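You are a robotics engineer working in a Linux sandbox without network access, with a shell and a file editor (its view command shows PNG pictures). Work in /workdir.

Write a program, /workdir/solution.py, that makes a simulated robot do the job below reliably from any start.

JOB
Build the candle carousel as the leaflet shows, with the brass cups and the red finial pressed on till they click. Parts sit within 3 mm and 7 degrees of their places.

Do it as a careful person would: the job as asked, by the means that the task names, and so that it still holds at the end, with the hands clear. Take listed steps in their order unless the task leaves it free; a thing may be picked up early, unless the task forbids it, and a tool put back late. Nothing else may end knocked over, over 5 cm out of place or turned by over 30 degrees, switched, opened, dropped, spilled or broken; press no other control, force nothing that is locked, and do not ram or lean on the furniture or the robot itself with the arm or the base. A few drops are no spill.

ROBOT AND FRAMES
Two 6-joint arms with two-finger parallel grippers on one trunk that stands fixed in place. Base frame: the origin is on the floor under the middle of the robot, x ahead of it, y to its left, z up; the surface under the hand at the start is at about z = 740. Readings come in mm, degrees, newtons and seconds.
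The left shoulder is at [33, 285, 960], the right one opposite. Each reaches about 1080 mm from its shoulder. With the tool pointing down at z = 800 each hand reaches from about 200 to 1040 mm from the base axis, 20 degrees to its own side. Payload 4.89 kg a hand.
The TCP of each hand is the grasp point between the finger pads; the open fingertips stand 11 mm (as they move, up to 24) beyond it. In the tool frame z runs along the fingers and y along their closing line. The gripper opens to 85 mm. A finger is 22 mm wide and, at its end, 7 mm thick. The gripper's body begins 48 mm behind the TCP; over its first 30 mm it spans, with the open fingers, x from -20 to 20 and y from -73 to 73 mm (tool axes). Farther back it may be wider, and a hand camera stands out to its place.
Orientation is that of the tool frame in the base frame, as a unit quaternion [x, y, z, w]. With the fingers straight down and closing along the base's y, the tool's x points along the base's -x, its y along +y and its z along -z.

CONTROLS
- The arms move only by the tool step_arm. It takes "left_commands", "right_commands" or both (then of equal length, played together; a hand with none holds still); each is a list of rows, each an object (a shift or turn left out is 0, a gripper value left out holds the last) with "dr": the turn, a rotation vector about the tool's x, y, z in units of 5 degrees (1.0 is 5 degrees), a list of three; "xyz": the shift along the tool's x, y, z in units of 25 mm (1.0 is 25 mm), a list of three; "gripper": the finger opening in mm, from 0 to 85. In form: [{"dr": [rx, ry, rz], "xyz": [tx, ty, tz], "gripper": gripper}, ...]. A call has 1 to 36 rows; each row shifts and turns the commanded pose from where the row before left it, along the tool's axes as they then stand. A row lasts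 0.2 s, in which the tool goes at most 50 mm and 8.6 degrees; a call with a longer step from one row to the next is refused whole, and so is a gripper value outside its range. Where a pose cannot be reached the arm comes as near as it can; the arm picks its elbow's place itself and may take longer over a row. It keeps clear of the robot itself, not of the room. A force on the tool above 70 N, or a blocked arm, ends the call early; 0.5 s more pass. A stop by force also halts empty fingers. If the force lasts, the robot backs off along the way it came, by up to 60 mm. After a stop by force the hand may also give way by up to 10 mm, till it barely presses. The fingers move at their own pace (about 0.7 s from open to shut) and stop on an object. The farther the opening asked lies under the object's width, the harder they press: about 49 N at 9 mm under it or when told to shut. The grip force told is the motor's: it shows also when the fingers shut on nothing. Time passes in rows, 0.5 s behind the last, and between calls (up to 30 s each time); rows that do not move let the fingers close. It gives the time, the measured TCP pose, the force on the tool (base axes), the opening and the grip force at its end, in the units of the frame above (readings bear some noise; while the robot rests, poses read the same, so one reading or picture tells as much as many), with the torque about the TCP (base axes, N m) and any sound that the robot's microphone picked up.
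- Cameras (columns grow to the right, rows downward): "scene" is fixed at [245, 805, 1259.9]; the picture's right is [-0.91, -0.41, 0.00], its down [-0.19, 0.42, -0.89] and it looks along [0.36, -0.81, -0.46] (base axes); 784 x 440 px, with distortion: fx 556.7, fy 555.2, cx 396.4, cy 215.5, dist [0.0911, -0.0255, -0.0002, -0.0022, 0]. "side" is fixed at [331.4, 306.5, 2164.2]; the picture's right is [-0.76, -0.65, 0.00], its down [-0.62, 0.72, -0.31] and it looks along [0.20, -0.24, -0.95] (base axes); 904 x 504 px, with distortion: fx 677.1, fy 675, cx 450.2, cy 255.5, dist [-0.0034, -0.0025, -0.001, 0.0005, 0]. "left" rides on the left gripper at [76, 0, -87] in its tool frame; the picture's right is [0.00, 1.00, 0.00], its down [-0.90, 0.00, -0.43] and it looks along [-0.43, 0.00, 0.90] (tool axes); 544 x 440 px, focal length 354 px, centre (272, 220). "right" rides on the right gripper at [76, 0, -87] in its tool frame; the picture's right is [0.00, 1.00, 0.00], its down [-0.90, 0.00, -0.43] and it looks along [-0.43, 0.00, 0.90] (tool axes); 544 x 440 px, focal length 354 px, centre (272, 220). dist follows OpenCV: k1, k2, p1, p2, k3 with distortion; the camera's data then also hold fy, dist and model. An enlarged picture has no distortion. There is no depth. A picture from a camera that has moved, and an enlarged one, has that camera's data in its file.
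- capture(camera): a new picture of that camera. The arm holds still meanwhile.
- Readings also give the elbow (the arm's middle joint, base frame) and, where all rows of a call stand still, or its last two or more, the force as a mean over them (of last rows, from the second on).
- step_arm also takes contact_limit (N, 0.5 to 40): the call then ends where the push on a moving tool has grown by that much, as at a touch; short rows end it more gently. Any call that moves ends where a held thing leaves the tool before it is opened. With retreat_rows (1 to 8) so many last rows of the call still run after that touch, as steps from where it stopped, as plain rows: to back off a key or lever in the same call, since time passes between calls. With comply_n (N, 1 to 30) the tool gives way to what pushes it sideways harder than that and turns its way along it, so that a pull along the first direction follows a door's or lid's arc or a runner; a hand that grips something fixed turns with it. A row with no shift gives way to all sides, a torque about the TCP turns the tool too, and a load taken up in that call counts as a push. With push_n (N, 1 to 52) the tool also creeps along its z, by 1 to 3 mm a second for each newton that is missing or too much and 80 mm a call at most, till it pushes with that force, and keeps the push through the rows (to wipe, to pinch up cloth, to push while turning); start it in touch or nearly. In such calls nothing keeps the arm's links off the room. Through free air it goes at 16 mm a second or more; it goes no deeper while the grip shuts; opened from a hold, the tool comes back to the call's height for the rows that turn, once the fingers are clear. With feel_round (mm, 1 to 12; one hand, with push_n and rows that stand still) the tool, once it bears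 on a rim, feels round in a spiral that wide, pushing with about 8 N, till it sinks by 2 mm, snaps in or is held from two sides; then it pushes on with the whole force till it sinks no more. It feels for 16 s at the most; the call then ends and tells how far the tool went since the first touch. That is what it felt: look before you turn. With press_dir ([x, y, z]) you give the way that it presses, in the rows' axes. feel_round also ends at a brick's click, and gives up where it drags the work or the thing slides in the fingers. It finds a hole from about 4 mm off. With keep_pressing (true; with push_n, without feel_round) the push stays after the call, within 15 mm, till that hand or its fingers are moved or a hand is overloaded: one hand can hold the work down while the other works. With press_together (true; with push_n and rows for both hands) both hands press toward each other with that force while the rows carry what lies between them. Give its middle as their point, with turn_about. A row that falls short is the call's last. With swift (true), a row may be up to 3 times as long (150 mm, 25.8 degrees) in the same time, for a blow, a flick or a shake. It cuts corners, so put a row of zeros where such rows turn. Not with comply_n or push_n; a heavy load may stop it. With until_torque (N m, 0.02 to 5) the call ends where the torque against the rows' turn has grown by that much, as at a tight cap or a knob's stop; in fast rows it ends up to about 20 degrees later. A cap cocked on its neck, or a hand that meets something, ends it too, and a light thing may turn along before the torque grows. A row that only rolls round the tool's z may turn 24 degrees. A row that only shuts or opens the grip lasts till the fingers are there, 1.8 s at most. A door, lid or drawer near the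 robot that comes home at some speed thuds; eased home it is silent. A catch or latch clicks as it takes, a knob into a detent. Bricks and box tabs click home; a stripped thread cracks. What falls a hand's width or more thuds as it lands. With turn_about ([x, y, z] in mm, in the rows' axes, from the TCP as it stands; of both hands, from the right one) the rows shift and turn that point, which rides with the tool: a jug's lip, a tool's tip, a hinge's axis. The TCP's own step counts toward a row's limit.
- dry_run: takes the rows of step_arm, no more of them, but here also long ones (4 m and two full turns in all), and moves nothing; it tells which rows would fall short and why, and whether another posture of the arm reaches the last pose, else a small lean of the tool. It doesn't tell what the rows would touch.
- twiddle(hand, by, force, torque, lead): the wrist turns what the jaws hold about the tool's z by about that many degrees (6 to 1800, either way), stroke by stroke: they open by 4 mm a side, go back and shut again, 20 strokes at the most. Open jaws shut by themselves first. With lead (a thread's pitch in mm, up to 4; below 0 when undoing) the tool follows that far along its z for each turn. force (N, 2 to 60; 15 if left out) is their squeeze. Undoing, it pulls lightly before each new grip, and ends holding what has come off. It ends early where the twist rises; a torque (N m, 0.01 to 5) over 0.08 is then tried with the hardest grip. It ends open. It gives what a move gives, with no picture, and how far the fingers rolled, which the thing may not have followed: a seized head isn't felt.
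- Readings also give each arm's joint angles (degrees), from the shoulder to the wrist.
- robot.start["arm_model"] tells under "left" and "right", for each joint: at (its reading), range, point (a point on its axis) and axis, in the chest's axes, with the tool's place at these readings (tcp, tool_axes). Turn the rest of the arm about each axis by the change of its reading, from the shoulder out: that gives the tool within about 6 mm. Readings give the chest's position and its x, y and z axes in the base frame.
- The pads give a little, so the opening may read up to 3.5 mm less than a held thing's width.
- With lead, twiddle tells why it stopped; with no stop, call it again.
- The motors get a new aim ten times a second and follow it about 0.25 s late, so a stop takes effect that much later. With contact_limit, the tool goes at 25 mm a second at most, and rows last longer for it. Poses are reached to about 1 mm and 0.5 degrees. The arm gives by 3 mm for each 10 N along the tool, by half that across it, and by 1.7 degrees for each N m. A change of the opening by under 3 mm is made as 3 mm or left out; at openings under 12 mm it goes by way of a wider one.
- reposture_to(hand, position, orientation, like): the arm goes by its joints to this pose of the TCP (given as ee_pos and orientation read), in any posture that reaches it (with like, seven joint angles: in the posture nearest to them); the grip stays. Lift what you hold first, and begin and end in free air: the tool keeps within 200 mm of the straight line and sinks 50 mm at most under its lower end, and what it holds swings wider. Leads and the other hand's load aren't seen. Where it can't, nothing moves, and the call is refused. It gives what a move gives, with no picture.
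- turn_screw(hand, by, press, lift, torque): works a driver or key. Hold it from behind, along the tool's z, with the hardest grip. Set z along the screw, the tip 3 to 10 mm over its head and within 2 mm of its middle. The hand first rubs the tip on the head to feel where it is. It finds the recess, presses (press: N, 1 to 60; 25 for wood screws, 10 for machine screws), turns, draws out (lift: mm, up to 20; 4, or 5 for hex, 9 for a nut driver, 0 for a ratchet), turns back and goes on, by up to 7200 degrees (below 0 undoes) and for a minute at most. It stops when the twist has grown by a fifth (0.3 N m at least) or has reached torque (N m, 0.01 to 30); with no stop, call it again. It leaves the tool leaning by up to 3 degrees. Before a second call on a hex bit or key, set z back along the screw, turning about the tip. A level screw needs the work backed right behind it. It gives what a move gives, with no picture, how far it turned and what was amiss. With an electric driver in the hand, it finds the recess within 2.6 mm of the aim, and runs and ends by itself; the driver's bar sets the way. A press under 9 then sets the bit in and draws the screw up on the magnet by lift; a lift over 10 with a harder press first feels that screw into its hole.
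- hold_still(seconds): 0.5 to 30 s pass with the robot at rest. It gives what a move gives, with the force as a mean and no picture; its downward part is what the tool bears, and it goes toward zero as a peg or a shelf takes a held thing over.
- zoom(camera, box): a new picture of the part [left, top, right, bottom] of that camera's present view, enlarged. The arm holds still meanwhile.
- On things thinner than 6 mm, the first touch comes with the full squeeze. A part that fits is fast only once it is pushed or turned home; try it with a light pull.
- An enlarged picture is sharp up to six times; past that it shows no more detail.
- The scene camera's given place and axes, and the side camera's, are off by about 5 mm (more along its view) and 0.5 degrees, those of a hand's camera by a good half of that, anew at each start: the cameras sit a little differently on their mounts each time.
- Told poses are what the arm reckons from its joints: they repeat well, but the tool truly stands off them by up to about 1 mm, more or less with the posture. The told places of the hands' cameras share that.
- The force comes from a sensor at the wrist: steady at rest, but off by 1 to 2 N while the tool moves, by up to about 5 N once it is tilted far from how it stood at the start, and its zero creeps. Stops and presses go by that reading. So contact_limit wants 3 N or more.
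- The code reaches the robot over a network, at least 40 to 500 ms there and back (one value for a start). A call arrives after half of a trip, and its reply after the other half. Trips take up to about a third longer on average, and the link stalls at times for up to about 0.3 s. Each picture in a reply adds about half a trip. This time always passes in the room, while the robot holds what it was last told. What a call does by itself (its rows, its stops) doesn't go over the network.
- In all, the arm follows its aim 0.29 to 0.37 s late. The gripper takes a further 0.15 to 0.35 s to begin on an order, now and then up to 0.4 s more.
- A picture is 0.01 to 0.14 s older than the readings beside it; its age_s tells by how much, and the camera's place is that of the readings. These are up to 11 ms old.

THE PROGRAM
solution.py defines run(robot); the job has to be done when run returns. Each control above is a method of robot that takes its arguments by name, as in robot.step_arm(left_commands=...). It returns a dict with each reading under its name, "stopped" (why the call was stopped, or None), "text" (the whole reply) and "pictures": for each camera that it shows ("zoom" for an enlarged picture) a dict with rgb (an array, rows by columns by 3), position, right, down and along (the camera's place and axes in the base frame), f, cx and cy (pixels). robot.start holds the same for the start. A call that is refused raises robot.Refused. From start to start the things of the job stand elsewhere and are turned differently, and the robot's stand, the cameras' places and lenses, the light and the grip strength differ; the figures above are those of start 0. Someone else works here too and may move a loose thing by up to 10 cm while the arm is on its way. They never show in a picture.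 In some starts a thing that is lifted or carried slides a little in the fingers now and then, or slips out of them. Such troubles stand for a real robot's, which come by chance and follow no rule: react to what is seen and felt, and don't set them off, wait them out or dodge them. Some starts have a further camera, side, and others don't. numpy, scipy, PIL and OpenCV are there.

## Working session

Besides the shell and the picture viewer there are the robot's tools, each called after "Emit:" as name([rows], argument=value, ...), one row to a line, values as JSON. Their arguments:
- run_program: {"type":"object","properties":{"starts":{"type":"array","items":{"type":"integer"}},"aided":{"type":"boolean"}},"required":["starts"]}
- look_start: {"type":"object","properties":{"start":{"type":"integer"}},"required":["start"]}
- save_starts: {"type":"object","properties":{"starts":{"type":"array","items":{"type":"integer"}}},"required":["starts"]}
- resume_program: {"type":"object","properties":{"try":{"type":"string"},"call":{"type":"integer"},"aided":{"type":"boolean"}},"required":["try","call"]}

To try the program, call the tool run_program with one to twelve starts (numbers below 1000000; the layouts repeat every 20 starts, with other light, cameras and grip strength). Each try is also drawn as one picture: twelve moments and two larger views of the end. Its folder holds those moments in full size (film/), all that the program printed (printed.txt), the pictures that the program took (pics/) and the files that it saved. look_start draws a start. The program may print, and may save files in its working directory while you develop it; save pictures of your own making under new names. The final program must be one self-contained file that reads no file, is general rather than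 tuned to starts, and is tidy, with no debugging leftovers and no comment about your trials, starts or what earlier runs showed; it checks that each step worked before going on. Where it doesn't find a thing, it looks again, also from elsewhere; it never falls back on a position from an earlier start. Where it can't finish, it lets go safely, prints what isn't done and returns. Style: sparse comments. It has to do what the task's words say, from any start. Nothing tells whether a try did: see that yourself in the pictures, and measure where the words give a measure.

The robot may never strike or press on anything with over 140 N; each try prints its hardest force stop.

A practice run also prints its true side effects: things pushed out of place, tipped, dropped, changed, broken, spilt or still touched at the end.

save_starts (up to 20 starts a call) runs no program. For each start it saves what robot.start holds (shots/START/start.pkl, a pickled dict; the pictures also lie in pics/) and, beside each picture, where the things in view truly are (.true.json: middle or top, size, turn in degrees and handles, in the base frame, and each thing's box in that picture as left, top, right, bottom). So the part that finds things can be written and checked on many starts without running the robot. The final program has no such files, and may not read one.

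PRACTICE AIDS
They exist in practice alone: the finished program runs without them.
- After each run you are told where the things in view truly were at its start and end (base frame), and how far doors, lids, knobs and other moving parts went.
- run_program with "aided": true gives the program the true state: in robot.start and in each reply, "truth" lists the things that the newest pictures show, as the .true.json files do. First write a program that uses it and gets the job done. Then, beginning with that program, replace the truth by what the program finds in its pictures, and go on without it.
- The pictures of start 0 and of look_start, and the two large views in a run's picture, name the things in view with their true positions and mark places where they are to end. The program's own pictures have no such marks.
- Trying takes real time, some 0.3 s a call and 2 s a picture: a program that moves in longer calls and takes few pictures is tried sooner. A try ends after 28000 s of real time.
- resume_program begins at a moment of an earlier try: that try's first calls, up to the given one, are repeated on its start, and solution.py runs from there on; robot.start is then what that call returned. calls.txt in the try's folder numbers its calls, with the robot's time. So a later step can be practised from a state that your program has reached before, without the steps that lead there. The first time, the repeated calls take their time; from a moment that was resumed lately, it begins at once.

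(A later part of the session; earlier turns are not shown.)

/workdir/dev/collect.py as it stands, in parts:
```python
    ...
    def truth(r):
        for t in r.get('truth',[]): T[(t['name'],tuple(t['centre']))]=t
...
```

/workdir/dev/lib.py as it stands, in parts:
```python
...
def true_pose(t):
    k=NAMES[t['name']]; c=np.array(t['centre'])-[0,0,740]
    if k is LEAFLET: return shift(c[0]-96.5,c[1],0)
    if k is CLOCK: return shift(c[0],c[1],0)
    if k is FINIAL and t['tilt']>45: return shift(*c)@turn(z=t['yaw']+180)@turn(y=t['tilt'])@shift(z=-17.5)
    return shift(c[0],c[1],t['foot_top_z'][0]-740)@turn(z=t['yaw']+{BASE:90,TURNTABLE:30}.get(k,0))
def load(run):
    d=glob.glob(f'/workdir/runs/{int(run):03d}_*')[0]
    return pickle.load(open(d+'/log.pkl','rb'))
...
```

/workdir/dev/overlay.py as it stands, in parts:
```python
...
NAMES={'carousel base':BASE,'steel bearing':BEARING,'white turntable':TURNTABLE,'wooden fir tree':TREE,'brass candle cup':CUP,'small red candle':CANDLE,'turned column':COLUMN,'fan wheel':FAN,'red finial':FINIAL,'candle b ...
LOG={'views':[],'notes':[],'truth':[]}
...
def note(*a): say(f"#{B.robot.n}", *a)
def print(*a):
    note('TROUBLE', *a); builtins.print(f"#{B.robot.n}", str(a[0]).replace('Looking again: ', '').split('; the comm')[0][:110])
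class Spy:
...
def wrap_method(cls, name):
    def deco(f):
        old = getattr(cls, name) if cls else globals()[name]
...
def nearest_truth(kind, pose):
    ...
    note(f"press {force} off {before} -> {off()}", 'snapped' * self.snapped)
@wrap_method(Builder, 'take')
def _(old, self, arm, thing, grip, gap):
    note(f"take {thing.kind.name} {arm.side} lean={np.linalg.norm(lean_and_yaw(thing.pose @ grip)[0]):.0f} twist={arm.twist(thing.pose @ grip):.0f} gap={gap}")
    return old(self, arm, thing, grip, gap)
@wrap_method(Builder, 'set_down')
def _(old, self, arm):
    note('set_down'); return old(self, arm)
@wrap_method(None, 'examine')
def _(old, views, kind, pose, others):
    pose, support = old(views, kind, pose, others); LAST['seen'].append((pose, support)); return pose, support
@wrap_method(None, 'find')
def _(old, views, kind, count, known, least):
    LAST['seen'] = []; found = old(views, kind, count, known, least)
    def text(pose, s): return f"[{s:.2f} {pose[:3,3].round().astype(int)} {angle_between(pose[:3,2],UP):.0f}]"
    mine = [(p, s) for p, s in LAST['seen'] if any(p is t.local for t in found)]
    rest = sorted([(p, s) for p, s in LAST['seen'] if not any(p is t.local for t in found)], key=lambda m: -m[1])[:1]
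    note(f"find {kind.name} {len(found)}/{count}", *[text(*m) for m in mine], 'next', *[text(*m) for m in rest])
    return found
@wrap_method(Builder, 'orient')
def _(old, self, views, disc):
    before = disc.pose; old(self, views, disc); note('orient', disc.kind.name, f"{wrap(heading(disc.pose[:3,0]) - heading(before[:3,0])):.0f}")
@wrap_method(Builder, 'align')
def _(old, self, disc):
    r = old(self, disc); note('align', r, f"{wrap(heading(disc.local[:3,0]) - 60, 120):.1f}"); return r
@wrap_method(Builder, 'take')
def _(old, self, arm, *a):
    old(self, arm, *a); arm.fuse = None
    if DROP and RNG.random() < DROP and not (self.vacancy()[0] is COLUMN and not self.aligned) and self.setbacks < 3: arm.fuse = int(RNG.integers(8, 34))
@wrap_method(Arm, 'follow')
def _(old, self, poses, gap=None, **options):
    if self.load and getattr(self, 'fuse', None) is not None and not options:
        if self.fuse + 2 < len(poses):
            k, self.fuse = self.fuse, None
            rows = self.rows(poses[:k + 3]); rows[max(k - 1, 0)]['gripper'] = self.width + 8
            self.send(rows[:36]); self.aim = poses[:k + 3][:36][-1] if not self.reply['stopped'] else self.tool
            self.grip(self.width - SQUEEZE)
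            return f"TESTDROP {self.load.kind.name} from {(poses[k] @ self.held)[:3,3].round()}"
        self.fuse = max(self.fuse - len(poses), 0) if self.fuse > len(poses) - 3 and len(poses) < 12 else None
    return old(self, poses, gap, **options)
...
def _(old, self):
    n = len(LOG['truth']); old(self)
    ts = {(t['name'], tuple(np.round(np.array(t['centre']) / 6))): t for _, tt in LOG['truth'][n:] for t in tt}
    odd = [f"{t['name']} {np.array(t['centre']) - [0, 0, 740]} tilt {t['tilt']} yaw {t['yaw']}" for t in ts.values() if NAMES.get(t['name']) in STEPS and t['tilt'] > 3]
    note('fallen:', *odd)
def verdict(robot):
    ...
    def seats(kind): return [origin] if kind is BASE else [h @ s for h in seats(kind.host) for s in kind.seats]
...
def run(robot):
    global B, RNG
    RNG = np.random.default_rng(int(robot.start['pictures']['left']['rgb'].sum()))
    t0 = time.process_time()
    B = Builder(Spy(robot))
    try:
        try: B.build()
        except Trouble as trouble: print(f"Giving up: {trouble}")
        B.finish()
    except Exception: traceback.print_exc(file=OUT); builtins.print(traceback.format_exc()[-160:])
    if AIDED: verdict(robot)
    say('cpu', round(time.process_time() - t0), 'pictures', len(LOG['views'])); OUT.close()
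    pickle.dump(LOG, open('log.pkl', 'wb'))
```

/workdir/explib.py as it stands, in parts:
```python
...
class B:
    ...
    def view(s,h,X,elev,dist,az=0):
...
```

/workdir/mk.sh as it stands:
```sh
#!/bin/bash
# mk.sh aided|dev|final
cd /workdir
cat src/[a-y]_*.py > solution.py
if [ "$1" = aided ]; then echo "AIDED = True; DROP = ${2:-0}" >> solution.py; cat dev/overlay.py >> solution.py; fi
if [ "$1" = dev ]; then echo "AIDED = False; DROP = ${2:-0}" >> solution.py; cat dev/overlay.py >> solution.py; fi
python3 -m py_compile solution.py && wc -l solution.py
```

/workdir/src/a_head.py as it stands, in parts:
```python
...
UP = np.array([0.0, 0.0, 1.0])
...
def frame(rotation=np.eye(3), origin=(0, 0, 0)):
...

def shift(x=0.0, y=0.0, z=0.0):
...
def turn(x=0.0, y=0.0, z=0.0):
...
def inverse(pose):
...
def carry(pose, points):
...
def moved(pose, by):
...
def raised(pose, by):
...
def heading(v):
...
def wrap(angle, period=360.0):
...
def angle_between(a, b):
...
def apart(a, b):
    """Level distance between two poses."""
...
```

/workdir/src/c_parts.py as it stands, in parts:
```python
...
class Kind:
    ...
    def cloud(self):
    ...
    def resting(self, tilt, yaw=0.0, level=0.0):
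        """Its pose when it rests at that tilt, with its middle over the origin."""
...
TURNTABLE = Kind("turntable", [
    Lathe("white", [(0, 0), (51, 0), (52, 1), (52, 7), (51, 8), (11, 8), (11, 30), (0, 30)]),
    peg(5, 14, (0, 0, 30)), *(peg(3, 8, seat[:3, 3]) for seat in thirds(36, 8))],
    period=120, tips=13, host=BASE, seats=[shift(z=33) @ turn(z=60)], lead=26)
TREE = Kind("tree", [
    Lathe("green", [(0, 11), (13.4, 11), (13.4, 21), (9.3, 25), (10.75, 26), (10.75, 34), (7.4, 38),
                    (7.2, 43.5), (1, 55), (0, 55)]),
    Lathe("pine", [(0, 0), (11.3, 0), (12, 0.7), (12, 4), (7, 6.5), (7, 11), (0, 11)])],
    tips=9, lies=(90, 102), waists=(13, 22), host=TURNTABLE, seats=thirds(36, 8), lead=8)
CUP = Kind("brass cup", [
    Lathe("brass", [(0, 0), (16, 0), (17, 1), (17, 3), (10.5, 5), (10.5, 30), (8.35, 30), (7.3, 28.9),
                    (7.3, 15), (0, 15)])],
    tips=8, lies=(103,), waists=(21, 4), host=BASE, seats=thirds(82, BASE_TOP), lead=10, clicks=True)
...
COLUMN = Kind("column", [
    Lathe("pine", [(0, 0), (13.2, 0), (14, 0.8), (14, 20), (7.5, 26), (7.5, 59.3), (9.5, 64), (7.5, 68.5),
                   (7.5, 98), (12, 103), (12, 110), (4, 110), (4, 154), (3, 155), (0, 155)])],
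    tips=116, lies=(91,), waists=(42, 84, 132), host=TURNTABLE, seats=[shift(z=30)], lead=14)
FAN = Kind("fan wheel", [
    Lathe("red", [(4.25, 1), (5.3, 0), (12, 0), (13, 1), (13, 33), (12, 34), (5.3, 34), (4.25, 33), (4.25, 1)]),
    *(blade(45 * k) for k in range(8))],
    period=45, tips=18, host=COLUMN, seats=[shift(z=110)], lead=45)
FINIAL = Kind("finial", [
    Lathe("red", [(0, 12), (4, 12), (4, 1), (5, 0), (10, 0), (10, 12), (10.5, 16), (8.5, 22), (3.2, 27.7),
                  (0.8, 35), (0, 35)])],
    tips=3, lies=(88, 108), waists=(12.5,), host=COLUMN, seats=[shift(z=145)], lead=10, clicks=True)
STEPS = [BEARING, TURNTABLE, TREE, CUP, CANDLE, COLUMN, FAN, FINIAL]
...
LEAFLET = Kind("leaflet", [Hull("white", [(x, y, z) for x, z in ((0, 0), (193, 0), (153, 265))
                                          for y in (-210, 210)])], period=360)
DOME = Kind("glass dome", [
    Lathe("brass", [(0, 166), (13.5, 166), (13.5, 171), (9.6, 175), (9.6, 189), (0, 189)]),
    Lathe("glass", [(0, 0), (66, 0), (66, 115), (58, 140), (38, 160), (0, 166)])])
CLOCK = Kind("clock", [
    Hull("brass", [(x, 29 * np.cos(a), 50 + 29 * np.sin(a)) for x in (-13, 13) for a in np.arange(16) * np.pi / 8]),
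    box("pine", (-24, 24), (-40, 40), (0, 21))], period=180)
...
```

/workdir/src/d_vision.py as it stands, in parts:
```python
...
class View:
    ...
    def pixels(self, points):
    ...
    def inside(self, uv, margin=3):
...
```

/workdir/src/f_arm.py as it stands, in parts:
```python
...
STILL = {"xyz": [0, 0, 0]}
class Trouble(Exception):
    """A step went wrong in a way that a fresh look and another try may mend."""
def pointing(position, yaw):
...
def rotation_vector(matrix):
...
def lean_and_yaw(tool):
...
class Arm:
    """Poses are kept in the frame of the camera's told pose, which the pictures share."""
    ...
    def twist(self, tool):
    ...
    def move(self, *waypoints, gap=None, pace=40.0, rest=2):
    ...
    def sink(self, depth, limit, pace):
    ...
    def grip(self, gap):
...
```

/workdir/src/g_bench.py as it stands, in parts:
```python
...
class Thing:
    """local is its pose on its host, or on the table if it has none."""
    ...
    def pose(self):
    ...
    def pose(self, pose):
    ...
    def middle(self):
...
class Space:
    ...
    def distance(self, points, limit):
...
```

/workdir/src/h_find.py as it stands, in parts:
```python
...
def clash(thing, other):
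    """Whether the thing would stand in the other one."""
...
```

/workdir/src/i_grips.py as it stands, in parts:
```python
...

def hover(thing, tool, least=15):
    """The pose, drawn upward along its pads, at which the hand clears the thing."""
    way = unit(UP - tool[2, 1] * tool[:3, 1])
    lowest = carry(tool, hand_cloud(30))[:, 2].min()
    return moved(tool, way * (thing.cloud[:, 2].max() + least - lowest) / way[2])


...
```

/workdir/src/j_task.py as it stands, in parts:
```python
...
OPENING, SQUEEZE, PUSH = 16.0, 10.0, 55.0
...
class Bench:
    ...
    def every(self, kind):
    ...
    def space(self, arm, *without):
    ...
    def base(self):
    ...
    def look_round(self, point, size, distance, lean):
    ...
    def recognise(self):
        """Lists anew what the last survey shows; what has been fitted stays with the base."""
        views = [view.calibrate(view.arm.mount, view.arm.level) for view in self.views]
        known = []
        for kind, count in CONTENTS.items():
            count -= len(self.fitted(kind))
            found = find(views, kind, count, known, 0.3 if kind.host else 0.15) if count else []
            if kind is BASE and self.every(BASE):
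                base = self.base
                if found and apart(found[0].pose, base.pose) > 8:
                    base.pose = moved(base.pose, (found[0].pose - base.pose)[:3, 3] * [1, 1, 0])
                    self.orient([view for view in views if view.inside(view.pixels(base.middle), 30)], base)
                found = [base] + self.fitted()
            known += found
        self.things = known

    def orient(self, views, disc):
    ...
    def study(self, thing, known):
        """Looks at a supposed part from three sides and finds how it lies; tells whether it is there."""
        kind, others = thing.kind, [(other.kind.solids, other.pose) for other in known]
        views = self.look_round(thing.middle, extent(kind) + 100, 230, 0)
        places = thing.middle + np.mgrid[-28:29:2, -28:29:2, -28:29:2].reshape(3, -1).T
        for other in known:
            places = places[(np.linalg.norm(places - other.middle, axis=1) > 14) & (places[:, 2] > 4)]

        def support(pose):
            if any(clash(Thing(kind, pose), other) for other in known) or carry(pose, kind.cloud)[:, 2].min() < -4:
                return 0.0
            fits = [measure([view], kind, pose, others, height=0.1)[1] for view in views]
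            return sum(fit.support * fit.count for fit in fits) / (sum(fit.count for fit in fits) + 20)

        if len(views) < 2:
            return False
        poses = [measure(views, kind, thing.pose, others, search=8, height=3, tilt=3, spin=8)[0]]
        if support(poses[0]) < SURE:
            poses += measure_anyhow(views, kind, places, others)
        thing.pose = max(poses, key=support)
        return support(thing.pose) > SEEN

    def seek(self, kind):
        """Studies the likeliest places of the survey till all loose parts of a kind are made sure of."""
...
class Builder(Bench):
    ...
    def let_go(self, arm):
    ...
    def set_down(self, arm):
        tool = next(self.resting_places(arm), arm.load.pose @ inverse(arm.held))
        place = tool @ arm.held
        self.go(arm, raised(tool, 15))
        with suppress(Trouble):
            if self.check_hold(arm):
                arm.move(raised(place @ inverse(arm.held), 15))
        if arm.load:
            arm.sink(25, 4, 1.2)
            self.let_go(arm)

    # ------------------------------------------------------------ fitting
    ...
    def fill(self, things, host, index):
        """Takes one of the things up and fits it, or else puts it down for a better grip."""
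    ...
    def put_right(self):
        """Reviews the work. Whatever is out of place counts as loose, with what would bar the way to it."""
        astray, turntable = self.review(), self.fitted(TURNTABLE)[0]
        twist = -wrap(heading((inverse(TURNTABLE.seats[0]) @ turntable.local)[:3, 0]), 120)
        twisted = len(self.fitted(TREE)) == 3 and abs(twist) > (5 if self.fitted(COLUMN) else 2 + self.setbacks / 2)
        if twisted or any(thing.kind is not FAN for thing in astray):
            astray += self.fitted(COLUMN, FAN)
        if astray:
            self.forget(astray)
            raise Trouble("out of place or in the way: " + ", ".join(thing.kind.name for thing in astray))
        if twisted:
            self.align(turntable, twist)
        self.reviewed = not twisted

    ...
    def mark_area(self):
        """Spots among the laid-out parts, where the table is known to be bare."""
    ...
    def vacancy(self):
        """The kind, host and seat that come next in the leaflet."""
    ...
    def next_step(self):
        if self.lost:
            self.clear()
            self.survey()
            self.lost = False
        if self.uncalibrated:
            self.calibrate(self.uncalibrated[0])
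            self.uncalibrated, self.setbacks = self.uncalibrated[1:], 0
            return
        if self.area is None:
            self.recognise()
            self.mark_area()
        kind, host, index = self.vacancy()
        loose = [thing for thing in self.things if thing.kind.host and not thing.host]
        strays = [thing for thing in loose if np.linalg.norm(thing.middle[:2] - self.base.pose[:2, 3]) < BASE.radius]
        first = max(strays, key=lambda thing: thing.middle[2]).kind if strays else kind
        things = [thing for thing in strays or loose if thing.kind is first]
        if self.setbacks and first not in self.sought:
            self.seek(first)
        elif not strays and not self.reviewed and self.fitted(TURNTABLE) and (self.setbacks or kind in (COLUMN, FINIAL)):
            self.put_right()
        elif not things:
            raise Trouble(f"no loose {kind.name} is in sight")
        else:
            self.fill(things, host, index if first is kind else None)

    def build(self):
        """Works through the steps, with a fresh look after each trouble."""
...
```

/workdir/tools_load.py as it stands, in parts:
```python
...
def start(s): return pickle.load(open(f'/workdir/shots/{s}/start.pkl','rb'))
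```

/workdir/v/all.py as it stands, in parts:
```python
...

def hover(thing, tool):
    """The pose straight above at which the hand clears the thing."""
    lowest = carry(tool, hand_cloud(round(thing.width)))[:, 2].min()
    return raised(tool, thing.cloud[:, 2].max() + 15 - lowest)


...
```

```bash
cd /workdir && cat > dev/ed.py <<'EOF'
def sub(path, old, new, count=1):
    s=open(path).read(); assert s.count(old)>=1, (path, old); open(path,'w').write(s.replace(old,new,count))
def between(path, a, b, new):
    s=open(path).read(); i=s.index(a); j=s.index(b,i) if b else len(s); open(path,'w').write(s[:i]+new+s[j:])
EOF
python3 - <<'EOF'
exec(open('dev/ed.py').read())
p='src/j_task.py'
between(p,'                base = self.base\n                if found and','            known += found','''                base = self.base
                shifted = found and apart(found[0].pose, base.pose) > 8
                if shifted:
                    base.pose = moved(base.pose, (found[0].pose - base.pose)[:3, 3] * [1, 1, 0])
                for disc in ([base] if shifted else []) + self.fitted(TURNTABLE):
                    self.orient([view for view in views if view.inside(view.pixels(base.middle), 30)], disc)
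                found = [base] + self.fitted()
''')
sub(p,'''        if arm.load:
            arm.sink(25, 4, 1.2)
            self.let_go(arm)
''','''        arm.sink(25, 4, 1.2)
        self.let_go(arm)
''')
sub(p,"astray += self.fitted(COLUMN, FAN)","astray += [thing for thing in self.fitted(COLUMN, FAN) if thing not in astray]")
sub(p,'''        if self.setbacks and first not in self.sought:
            self.seek(first)
        elif not strays and not self.reviewed and self.fitted(TURNTABLE) and (self.setbacks or kind in (COLUMN, FINIAL)):
''','''        doubtful = self.setbacks > (2 if strays else 0) or not strays and kind in (COLUMN, FINIAL)
        if self.setbacks and first not in self.sought:
            self.seek(first)
        elif doubtful and not self.reviewed and self.fitted(TREE):
''')
sub(p,"thing.pose = max(poses, key=support)","thing.pose = max(poses, key=lambda pose: support(pose) + pose[2, 2] / 50)")
sub('src/i_grips.py','def hover(thing, tool, least=15):','def hover(thing, tool):')
sub('src/i_grips.py','+ least - lowest','+ 15 - lowest')

p='dev/overlay.py'
between(p,"@wrap_method(Builder, 'take')\ndef _(old, self, arm, thing, grip, gap):","@wrap_method(Builder, 'set_down')",'''@wrap_method(Builder, 'take')
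def _(old, self, g):
    note(f"take {g.thing.kind.name} {g.arm.side} tilt={g.thing.tilt:.0f} pitch={angle_between(-g.local[:3,2], UP):.0f} lean={np.linalg.norm(lean_and_yaw(g.tool)[0]):.0f} twist={g.arm.twist(g.tool):.0f} width={g.width:.0f} gap={g.gap}")
    fitted = g.thing.host; arm = old(self, g); arm.fuse = None
    if DROP and RNG.random() < DROP and not fitted and self.setbacks < 2 and g.thing.kind.name[:4] not in SPARE: arm.fuse = int(RNG.integers(8, 34))
    return arm
SPARE = globals().get('SPARE', '')
@wrap_method(Builder, 'study')
def _(old, self, thing, known):
    m, t = thing.middle, thing.tilt; r = old(self, thing, known); n = sum(d['n'] > self.robot.n - 7 for d in LOG['views'])
    note(f"study {thing.kind.name} {m.round()} {t:.0f} -> {r} {thing.middle.round()} {thing.tilt:.0f} s={[round(f.support, 2) for f in LAST['fits'][-3:]]}", nearest_truth(thing.kind, thing.pose))
    LOG.setdefault('studies', []).append(dict(n=self.robot.n, kind=thing.kind.name, middle=m, tilt=t, pose=thing.pose, ok=r, known=[(o.kind.name, o.pose) for o in known]))
    return r
@wrap_method(None, 'sits')
def _(old, kind, pose, seat):
    r = old(kind, pose, seat)
    if not r: note(f"  sits? {kind.name} off {(inverse(seat) @ pose)[:3,3].round(1)} {rotation_vector(inverse(seat) @ pose).round(1)} s={LAST['fit'].support:.2f}")
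    return r
@wrap_method(Builder, 'review')
def _(old, self):
    LAST['fits'] = []; r = old(self)
    note('review', [t.kind.name for t in r], 'twist', *[f"{wrap(heading(t.local[:3,0]) - 60, 120):.1f}" for t in self.fitted(TURNTABLE)], ' '.join(f"{f.support * 100:.0f}" for f in LAST['fits'])); return r
''')
between(p,"@wrap_method(Builder, 'orient')","@wrap_method(Arm, 'follow')",'''@wrap_method(Builder, 'orient')
def _(old, self, views, disc):
    before = disc.pose; old(self, views, disc); d = wrap(heading(disc.pose[:3,0]) - heading(before[:3,0]))
    if abs(d) > 1.5 or disc.pose is before: note('orient', disc.kind.name, f"{d:.1f} s={LAST['fit'].support:.2f}")
@wrap_method(Builder, 'align')
def _(old, self, disc, twist):
    note('align', f"{twist:.1f}"); old(self, disc, twist)
''')
sub(p,'''            self.grip(self.width - SQUEEZE)
            return f"TESTDROP {self.load.kind.name} from {(poses[k] @ self.held)[:3,3].round()}"''','''            self.grip(self.width - SQUEEZE)
            raise Trouble(f"TESTDROP {self.load.kind.name} from {(poses[k] @ self.held)[:3,3].round()}")''')
sub(p,'''        try: B.build()
        except Trouble as trouble: print(f"Giving up: {trouble}")
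''','''        B.build()
''')
sub(p,"if NAMES.get(t['name']) in STEPS and t['tilt'] > 3]","if NAMES.get(t['name']) in STEPS and t['tilt'] > 3 and not (t['tilt'] == 88 and 'finial' in t['name'])]")
sub(p,"    note('fallen:', *odd)","    if odd: note('fallen:', *odd)")
sub(p,"builtins.print(f\"#{B.robot.n}\", str(a[0]).replace('Looking again: ', '').split('; the comm')[0][:110])","builtins.print(f\"#{B.robot.n}\", str(a[0]).replace('Looking again: ', '').replace('the ', '').split('; the comm')[0][:90], end='; ')")
sub('mk.sh','DROP = ${2:-0}"','DROP = ${2:-0}; SPARE = \'$3\'"',2)
EOF
cat > dev/t_plan.py <<'EOF'
# offline planning test: perfect arm, perfect sight, random fallen parts
exec(open('/workdir/dev/lib.py').read())
import random, traceback
class Fake:
    class Refused(Exception): pass
    def __init__(s,n): s.start=start(n)
def send(self, rows, **o):
    if not hasattr(self,'cmd'): self.cmd=self.tool
    r=dict(self.reply)
    for row in rows:
        assert np.linalg.norm(row['xyz'])*25<=50 and np.linalg.norm(row.get('dr',[0,0,0]))*5<=8.6,row
        self.cmd=self.cmd@frame(turn(*np.multiply(row.get('dr',[0,0,0]),5))[:3,:3],np.multiply(row['xyz'],25))
        if 'gripper' in row: r[self.side+'_finger_gap']=max(row['gripper'],getattr(self,'stop',0))
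    r[self.side+'_ee_pos']=self.cmd[:3,3]-self.bias; r[self.side+'_orientation']=Rotation.from_matrix(self.cmd[:3,:3]).as_quat(); r['stopped']=None
    self.reply=r
Arm.send=send
_sink=Arm.sink
Arm.sink=lambda self,d,l,p: _sink(self,d-{1.5:3,1.2:10}.get(p,0),l,p)
def press(self,f): self.snapped=f>20
Arm.press=press
Arm.look=lambda *a: None
class B(Builder):
    def inspect(s,*a,**k): pass
    def orient(s,*a,**k): pass
    def check_hold(s,arm): return False
    def take(s,g):
        g.arm.stop=g.width; s.log.append(f"{g.thing.kind.name[:4]}{g.arm.side[0].upper()}{angle_between(-g.local[:3,2],UP):.0f}"+(f"w{g.width:.0f}" if g.width>28 else '')+'n'*(g.gap<g.width+10))
        Builder.take(s,g); g.arm.stop=0; return g.arm
def world(n):
    T=[Thing(NAMES[t['name']],true_pose(t)) for t in truth(n) if t['name'] in NAMES]
    clock=[t for t in T if t.kind is CLOCK]; dome=[t for t in T if t.kind is DOME]
    d=clock[0].pose[:2,3]-[520,445] if clock else dome[0].pose[:2,3]-[695,480] if dome else np.array([0,150.])
    T=[t for i,t in enumerate(T) if not any(u.kind is t.kind and apart(u.pose,t.pose)<5 for u in T[:i])]
    T=[t for t in T if t.kind is not DOME]+[Thing(DOME,shift(695+d[0],480+d[1]))]
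    x=max(820+d[0],max(t.cloud[:,0].max() for t in T if t.kind.host and abs(t.pose[1,3]-d[1])<200)+15)
    T.append(Thing(LEAFLET,shift(x,d[1]-30))); T.append(Thing(LEAFLET,shift(x,670+d[1])))
    return T
def fall(b,t,rnd):
    kind=t.kind; sp=b.space(b.arms[0],t); old=t.pose
    for _ in range(200):
        f=rnd.random(); c=(old[:3,3]*(1-f)+b.base.pose[:3,3]*f)*[1,1,0]+[rnd.gauss(0,70),rnd.gauss(0,70),0]
        r=np.linalg.norm(c[:2]-b.base.pose[:2,3])
        t.pose=moved(kind.resting(180 if kind is CUP and rnd.random()<.2 else rnd.choice(kind.lies),rnd.uniform(0,360),21.6*(r<100)),c)
        if 215<c[0]<880 and sp.distance(t.cloud,30)>.5 and (r<100 or sp.distance(t.cloud,30)>1.5) and not any(clash(t,o) for o in b.things if o is not t): return
    t.pose=old
def trial(n,seed,p):
    rnd=random.Random(seed); b=B(Fake(n)); b.things=world(n); b.log=[]; b.mark_area()
    for a in b.arms: a.move(raised(a.aim,100))
    while b.vacancy():
        kind,host,ix=b.vacancy()
        loose=[t for t in b.every(kind) if not t.host]
        if not loose: b.log.append('?'+kind.name); b.things.append(Thing(kind,kind.seats[ix],host,ix)); continue
        if kind.lies and rnd.random()<p:
            t=rnd.choice(loose); fall(b,t,rnd); loose=[t]
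            if len(b.look_round(t.middle,100,230,0))<3: print(n,'few study views',t.middle.round())
        if kind in (COLUMN,FINIAL):
            top=max(t.cloud[:,2].max() for t in b.fitted())
            if len(b.look_round(carry(b.base.pose,UP*top/2),100,260+top/2,-15))<3: print(n,'few review views')
        for i in range(6):
            try:
                b.fill(loose,host,ix)
                if any(t.host for t in loose): break
            except Trouble as e:
                t=max(loose,key=lambda t:t.tilt)
                print(n,seed,'TROUBLE',e,b.log[-2:],t.middle.round(),'tilt',round(t.tilt),'head',round(heading(t.pose[:3,2])),'r',round(np.linalg.norm(t.middle[:2]-b.base.pose[:2,3])),'room',round(b.space(b.arms[0],t).distance(t.cloud,50)),traceback.extract_tb(e.__traceback__)[-3].name,flush=True)
                if DEBUG: globals().update(b=b,t=t); raise
                for a in b.arms: a.load=None; a.stop=0; a.cmd=a.aim=pointing((380,35+515*np.sign(a.chain.points[0,1]),360),0); a.send([STILL])
                if t not in b.things: b.things.append(t)
                t.host,t.local,t.seat=host,kind.seats[ix],ix
                break
        else: print(n,seed,'LOOP',b.log[-6:]); t=loose[0]; t.host,t.local,t.seat=host,kind.seats[ix],ix
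    return b
DEBUG=False
if __name__=='__main__':
    for n in eval(sys.argv[1]):
        t0=time.time(); b=trial(n,n+int(sys.argv[3]),float(sys.argv[2])); print(n,f'{time.time()-t0:.0f}s',len(b.log),' '.join(l for l in b.log if not l.endswith(('L0','R0'))),flush=True)
EOF
cd dev; export OMP_NUM_THREADS=1 OPENBLAS_NUM_THREADS=1; (timeout 560 python3 t_plan.py "range(0,20,2)" 0 0 > ../v/p0.txt 2>&1 &) ; timeout 560 python3 t_plan.py "range(1,20,2)" 0 0 > ../v/p1.txt 2>&1; sleep 15; cat ../v/p0.txt ../v/p1.txt
```

```text
Traceback (most recent call last):
  File "/workdir/dev/t_plan.py", line 76, in <module>
    t0=time.time(); b=trial(n,n+int(sys.argv[3]),float(sys.argv[2])); print(n,f'{time.time()-t0:.0f}s',len(b.log),' '.join(l for l in b.log if not l.endswith(('L0','R0'))),flush=True)
                      ~~~~~^^^^^^^^^^^^^^^^^^^^^^^^^^^^^^^^^^^^^^^^^
  File "/workdir/dev/t_plan.py", line 61, in trial
    b.fill(loose,host,ix)
    ~~~~~~^^^^^^^^^^^^^^^
  File "/workdir/v/all.py", line 1592, in fill
    arm, thing, kind = self.take(grip), grip.thing, grip.thing.kind
                       ~~~~~~~~~^^^^^^
  File "/workdir/dev/t_plan.py", line 27, in take
    g.arm.stop=g.width; s.log.append(f"{g.thing.kind.name[:4]}{g.arm.side[0].upper()}{angle_between(-g.local[:3,2],UP):.0f}"+(f"w{g.width:.0f}" if g.width>28 else '')+'n'*(g.gap<g.width+10))
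                                                                                                                                                                       ~~~^^~~~~~~~~~~~~~~~~~
TypeError: can't multiply sequence by non-int of type 'numpy.bool'
Traceback (most recent call last):
  File "/workdir/dev/t_plan.py", line 76, in <module>
    t0=time.time(); b=trial(n,n+int(sys.argv[3]),float(sys.argv[2])); print(n,f'{time.time()-t0:.0f}s',len(b.log),' '.join(l for l in b.log if not l.endswith(('L0','R0'))),flush=True)
                      ~~~~~^^^^^^^^^^^^^^^^^^^^^^^^^^^^^^^^^^^^^^^^^
  File "/workdir/dev/t_plan.py", line 61, in trial
    b.fill(loose,host,ix)
    ~~~~~~^^^^^^^^^^^^^^^
  File "/workdir/v/all.py", line 1592, in fill
    arm, thing, kind = self.take(grip), grip.thing, grip.thing.kind
                       ~~~~~~~~~^^^^^^
  File "/workdir/dev/t_plan.py", line 27, in take
    g.arm.stop=g.width; s.log.append(f"{g.thing.kind.name[:4]}{g.arm.side[0].upper()}{angle_between(-g.local[:3,2],UP):.0f}"+(f"w{g.width:.0f}" if g.width>28 else '')+'n'*(g.gap<g.width+10))
                                                                                                                                                                       ~~~^^~~~~~~~~~~~~~~~~~
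TypeError: can't multiply sequence by non-int of type 'numpy.bool'
```

```bash
cd /workdir; ls; ls src dev; wc -l src/*; cat dev/t_plan.py; cat mk.sh
```

```text
__pycache__
dev
explib.py
mk.sh
mosaic.py
pics
runs
shots
solution.py
src
start0
tools_load.py
v
dev:
c1.py
c2.py
c3.py
c4.py
collect.py
ed.py
fanfit.py
geo.py
gripview.py
lib.py
overlay.py
prof.py
show.sh
t1.py
t2.py
t_bias.py
t_cal.py
t_cal2.py
t_cal3.py
t_col.py
t_crop.py
t_find.py
t_hist.py
t_ik.py
t_ik2.py
t_ik3.py
t_jolt.py
t_plan.py
t_rim.py
t_s.py
t_wall.py

src:
a_head.py
b_shapes.py
c_parts.py
d_vision.py
e_measure.py
f_arm.py
g_bench.py
h_find.py
i_grips.py
j_task.py
   76 src/a_head.py
  135 src/b_shapes.py
  147 src/c_parts.py
  211 src/d_vision.py
  114 src/e_measure.py
  229 src/f_arm.py
   78 src/g_bench.py
  128 src/h_find.py
   58 src/i_grips.py
  538 src/j_task.py
 1714 total
# offline planning test: perfect arm, perfect sight, random fallen parts
exec(open('/workdir/dev/lib.py').read())
import random, traceback
class Fake:
    class Refused(Exception): pass
    def __init__(s,n): s.start=start(n)
def send(self, rows, **o):
    if not hasattr(self,'cmd'): self.cmd=self.tool
    r=dict(self.reply)
    for row in rows:
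        assert np.linalg.norm(row['xyz'])*25<=50 and np.linalg.norm(row.get('dr',[0,0,0]))*5<=8.6,row
        self.cmd=self.cmd@frame(turn(*np.multiply(row.get('dr',[0,0,0]),5))[:3,:3],np.multiply(row['xyz'],25))
        if 'gripper' in row: r[self.side+'_finger_gap']=max(row['gripper'],getattr(self,'stop',0))
    r[self.side+'_ee_pos']=self.cmd[:3,3]-self.bias; r[self.side+'_orientation']=Rotation.from_matrix(self.cmd[:3,:3]).as_quat(); r['stopped']=None
    self.reply=r
Arm.send=send
_sink=Arm.sink
Arm.sink=lambda self,d,l,p: _sink(self,d-{1.5:3,1.2:10}.get(p,0),l,p)
def press(self,f): self.snapped=f>20
Arm.press=press
Arm.look=lambda *a: None
class B(Builder):
    def inspect(s,*a,**k): pass
    def orient(s,*a,**k): pass
    def check_hold(s,arm): return False
    def take(s,g):
        g.arm.stop=g.width; s.log.append(f"{g.thing.kind.name[:4]}{g.arm.side[0].upper()}{angle_between(-g.local[:3,2],UP):.0f}"+(f"w{g.width:.0f}" if g.width>28 else '')+'n'*(g.gap<g.width+10))
        Builder.take(s,g); g.arm.stop=0; return g.arm
def world(n):
    T=[Thing(NAMES[t['name']],true_pose(t)) for t in truth(n) if t['name'] in NAMES]
    clock=[t for t in T if t.kind is CLOCK]; dome=[t for t in T if t.kind is DOME]
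    d=clock[0].pose[:2,3]-[520,445] if clock else dome[0].pose[:2,3]-[695,480] if dome else np.array([0,150.])
    T=[t for i,t in enumerate(T) if not any(u.kind is t.kind and apart(u.pose,t.pose)<5 for u in T[:i])]
    T=[t for t in T if t.kind is not DOME]+[Thing(DOME,shift(695+d[0],480+d[1]))]
    x=max(820+d[0],max(t.cloud[:,0].max() for t in T if t.kind.host and abs(t.pose[1,3]-d[1])<200)+15)
    T.append(Thing(LEAFLET,shift(x,d[1]-30))); T.append(Thing(LEAFLET,shift(x,670+d[1])))
    return T
def fall(b,t,rnd):
    kind=t.kind; sp=b.space(b.arms[0],t); old=t.pose
    for _ in range(200):
        f=rnd.random(); c=(old[:3,3]*(1-f)+b.base.pose[:3,3]*f)*[1,1,0]+[rnd.gauss(0,70),rnd.gauss(0,70),0]
        r=np.linalg.norm(c[:2]-b.base.pose[:2,3])
        t.pose=moved(kind.resting(180 if kind is CUP and rnd.random()<.2 else rnd.choice(kind.lies),rnd.uniform(0,360),21.6*(r<100)),c)
        if 215<c[0]<880 and sp.distance(t.cloud,30)>.5 and (r<100 or sp.distance(t.cloud,30)>1.5) and not any(clash(t,o) for o in b.things if o is not t): return
    t.pose=old
def trial(n,seed,p):
    rnd=random.Random(seed); b=B(Fake(n)); b.things=world(n); b.log=[]; b.mark_area()
    for a in b.arms: a.move(raised(a.aim,100))
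    while b.vacancy():
        kind,host,ix=b.vacancy()
        loose=[t for t in b.every(kind) if not t.host]
        if not loose: b.log.append('?'+kind.name); b.things.append(Thing(kind,kind.seats[ix],host,ix)); continue
        if kind.lies and rnd.random()<p:
            t=rnd.choice(loose); fall(b,t,rnd); loose=[t]
            if len(b.look_round(t.middle,100,230,0))<3: print(n,'few study views',t.middle.round())
        if kind in (COLUMN,FINIAL):
            top=max(t.cloud[:,2].max() for t in b.fitted())
            if len(b.look_round(carry(b.base.pose,UP*top/2),100,260+top/2,-15))<3: print(n,'few review views')
        for i in range(6):
            try:
                b.fill(loose,host,ix)
                if any(t.host for t in loose): break
            except Trouble as e:
                t=max(loose,key=lambda t:t.tilt)
                print(n,seed,'TROUBLE',e,b.log[-2:],t.middle.round(),'tilt',round(t.tilt),'head',round(heading(t.pose[:3,2])),'r',round(np.linalg.norm(t.middle[:2]-b.base.pose[:2,3])),'room',round(b.space(b.arms[0],t).distance(t.cloud,50)),traceback.extract_tb(e.__traceback__)[-3].name,flush=True)
                if DEBUG: globals().update(b=b,t=t); raise
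                for a in b.arms: a.load=None; a.stop=0; a.cmd=a.aim=pointing((380,35+515*np.sign(a.chain.points[0,1]),360),0); a.send([STILL])
                if t not in b.things: b.things.append(t)
                t.host,t.local,t.seat=host,kind.seats[ix],ix
                break
        else: print(n,seed,'LOOP',b.log[-6:]); t=loose[0]; t.host,t.local,t.seat=host,kind.seats[ix],ix
    return b
DEBUG=False
if __name__=='__main__':
    for n in eval(sys.argv[1]):
        t0=time.time(); b=trial(n,n+int(sys.argv[3]),float(sys.argv[2])); print(n,f'{time.time()-t0:.0f}s',len(b.log),' '.join(l for l in b.log if not l.endswith(('L0','R0'))),flush=True)
#!/bin/bash
# mk.sh aided|dev|final
cd /workdir
cat src/[a-y]_*.py > solution.py
if [ "$1" = aided ]; then echo "AIDED = True; DROP = ${2:-0}; SPARE = '$3'" >> solution.py; cat dev/overlay.py >> solution.py; fi
if [ "$1" = dev ]; then echo "AIDED = False; DROP = ${2:-0}; SPARE = '$3'" >> solution.py; cat dev/overlay.py >> solution.py; fi
python3 -m py_compile solution.py && wc -l solution.py
```

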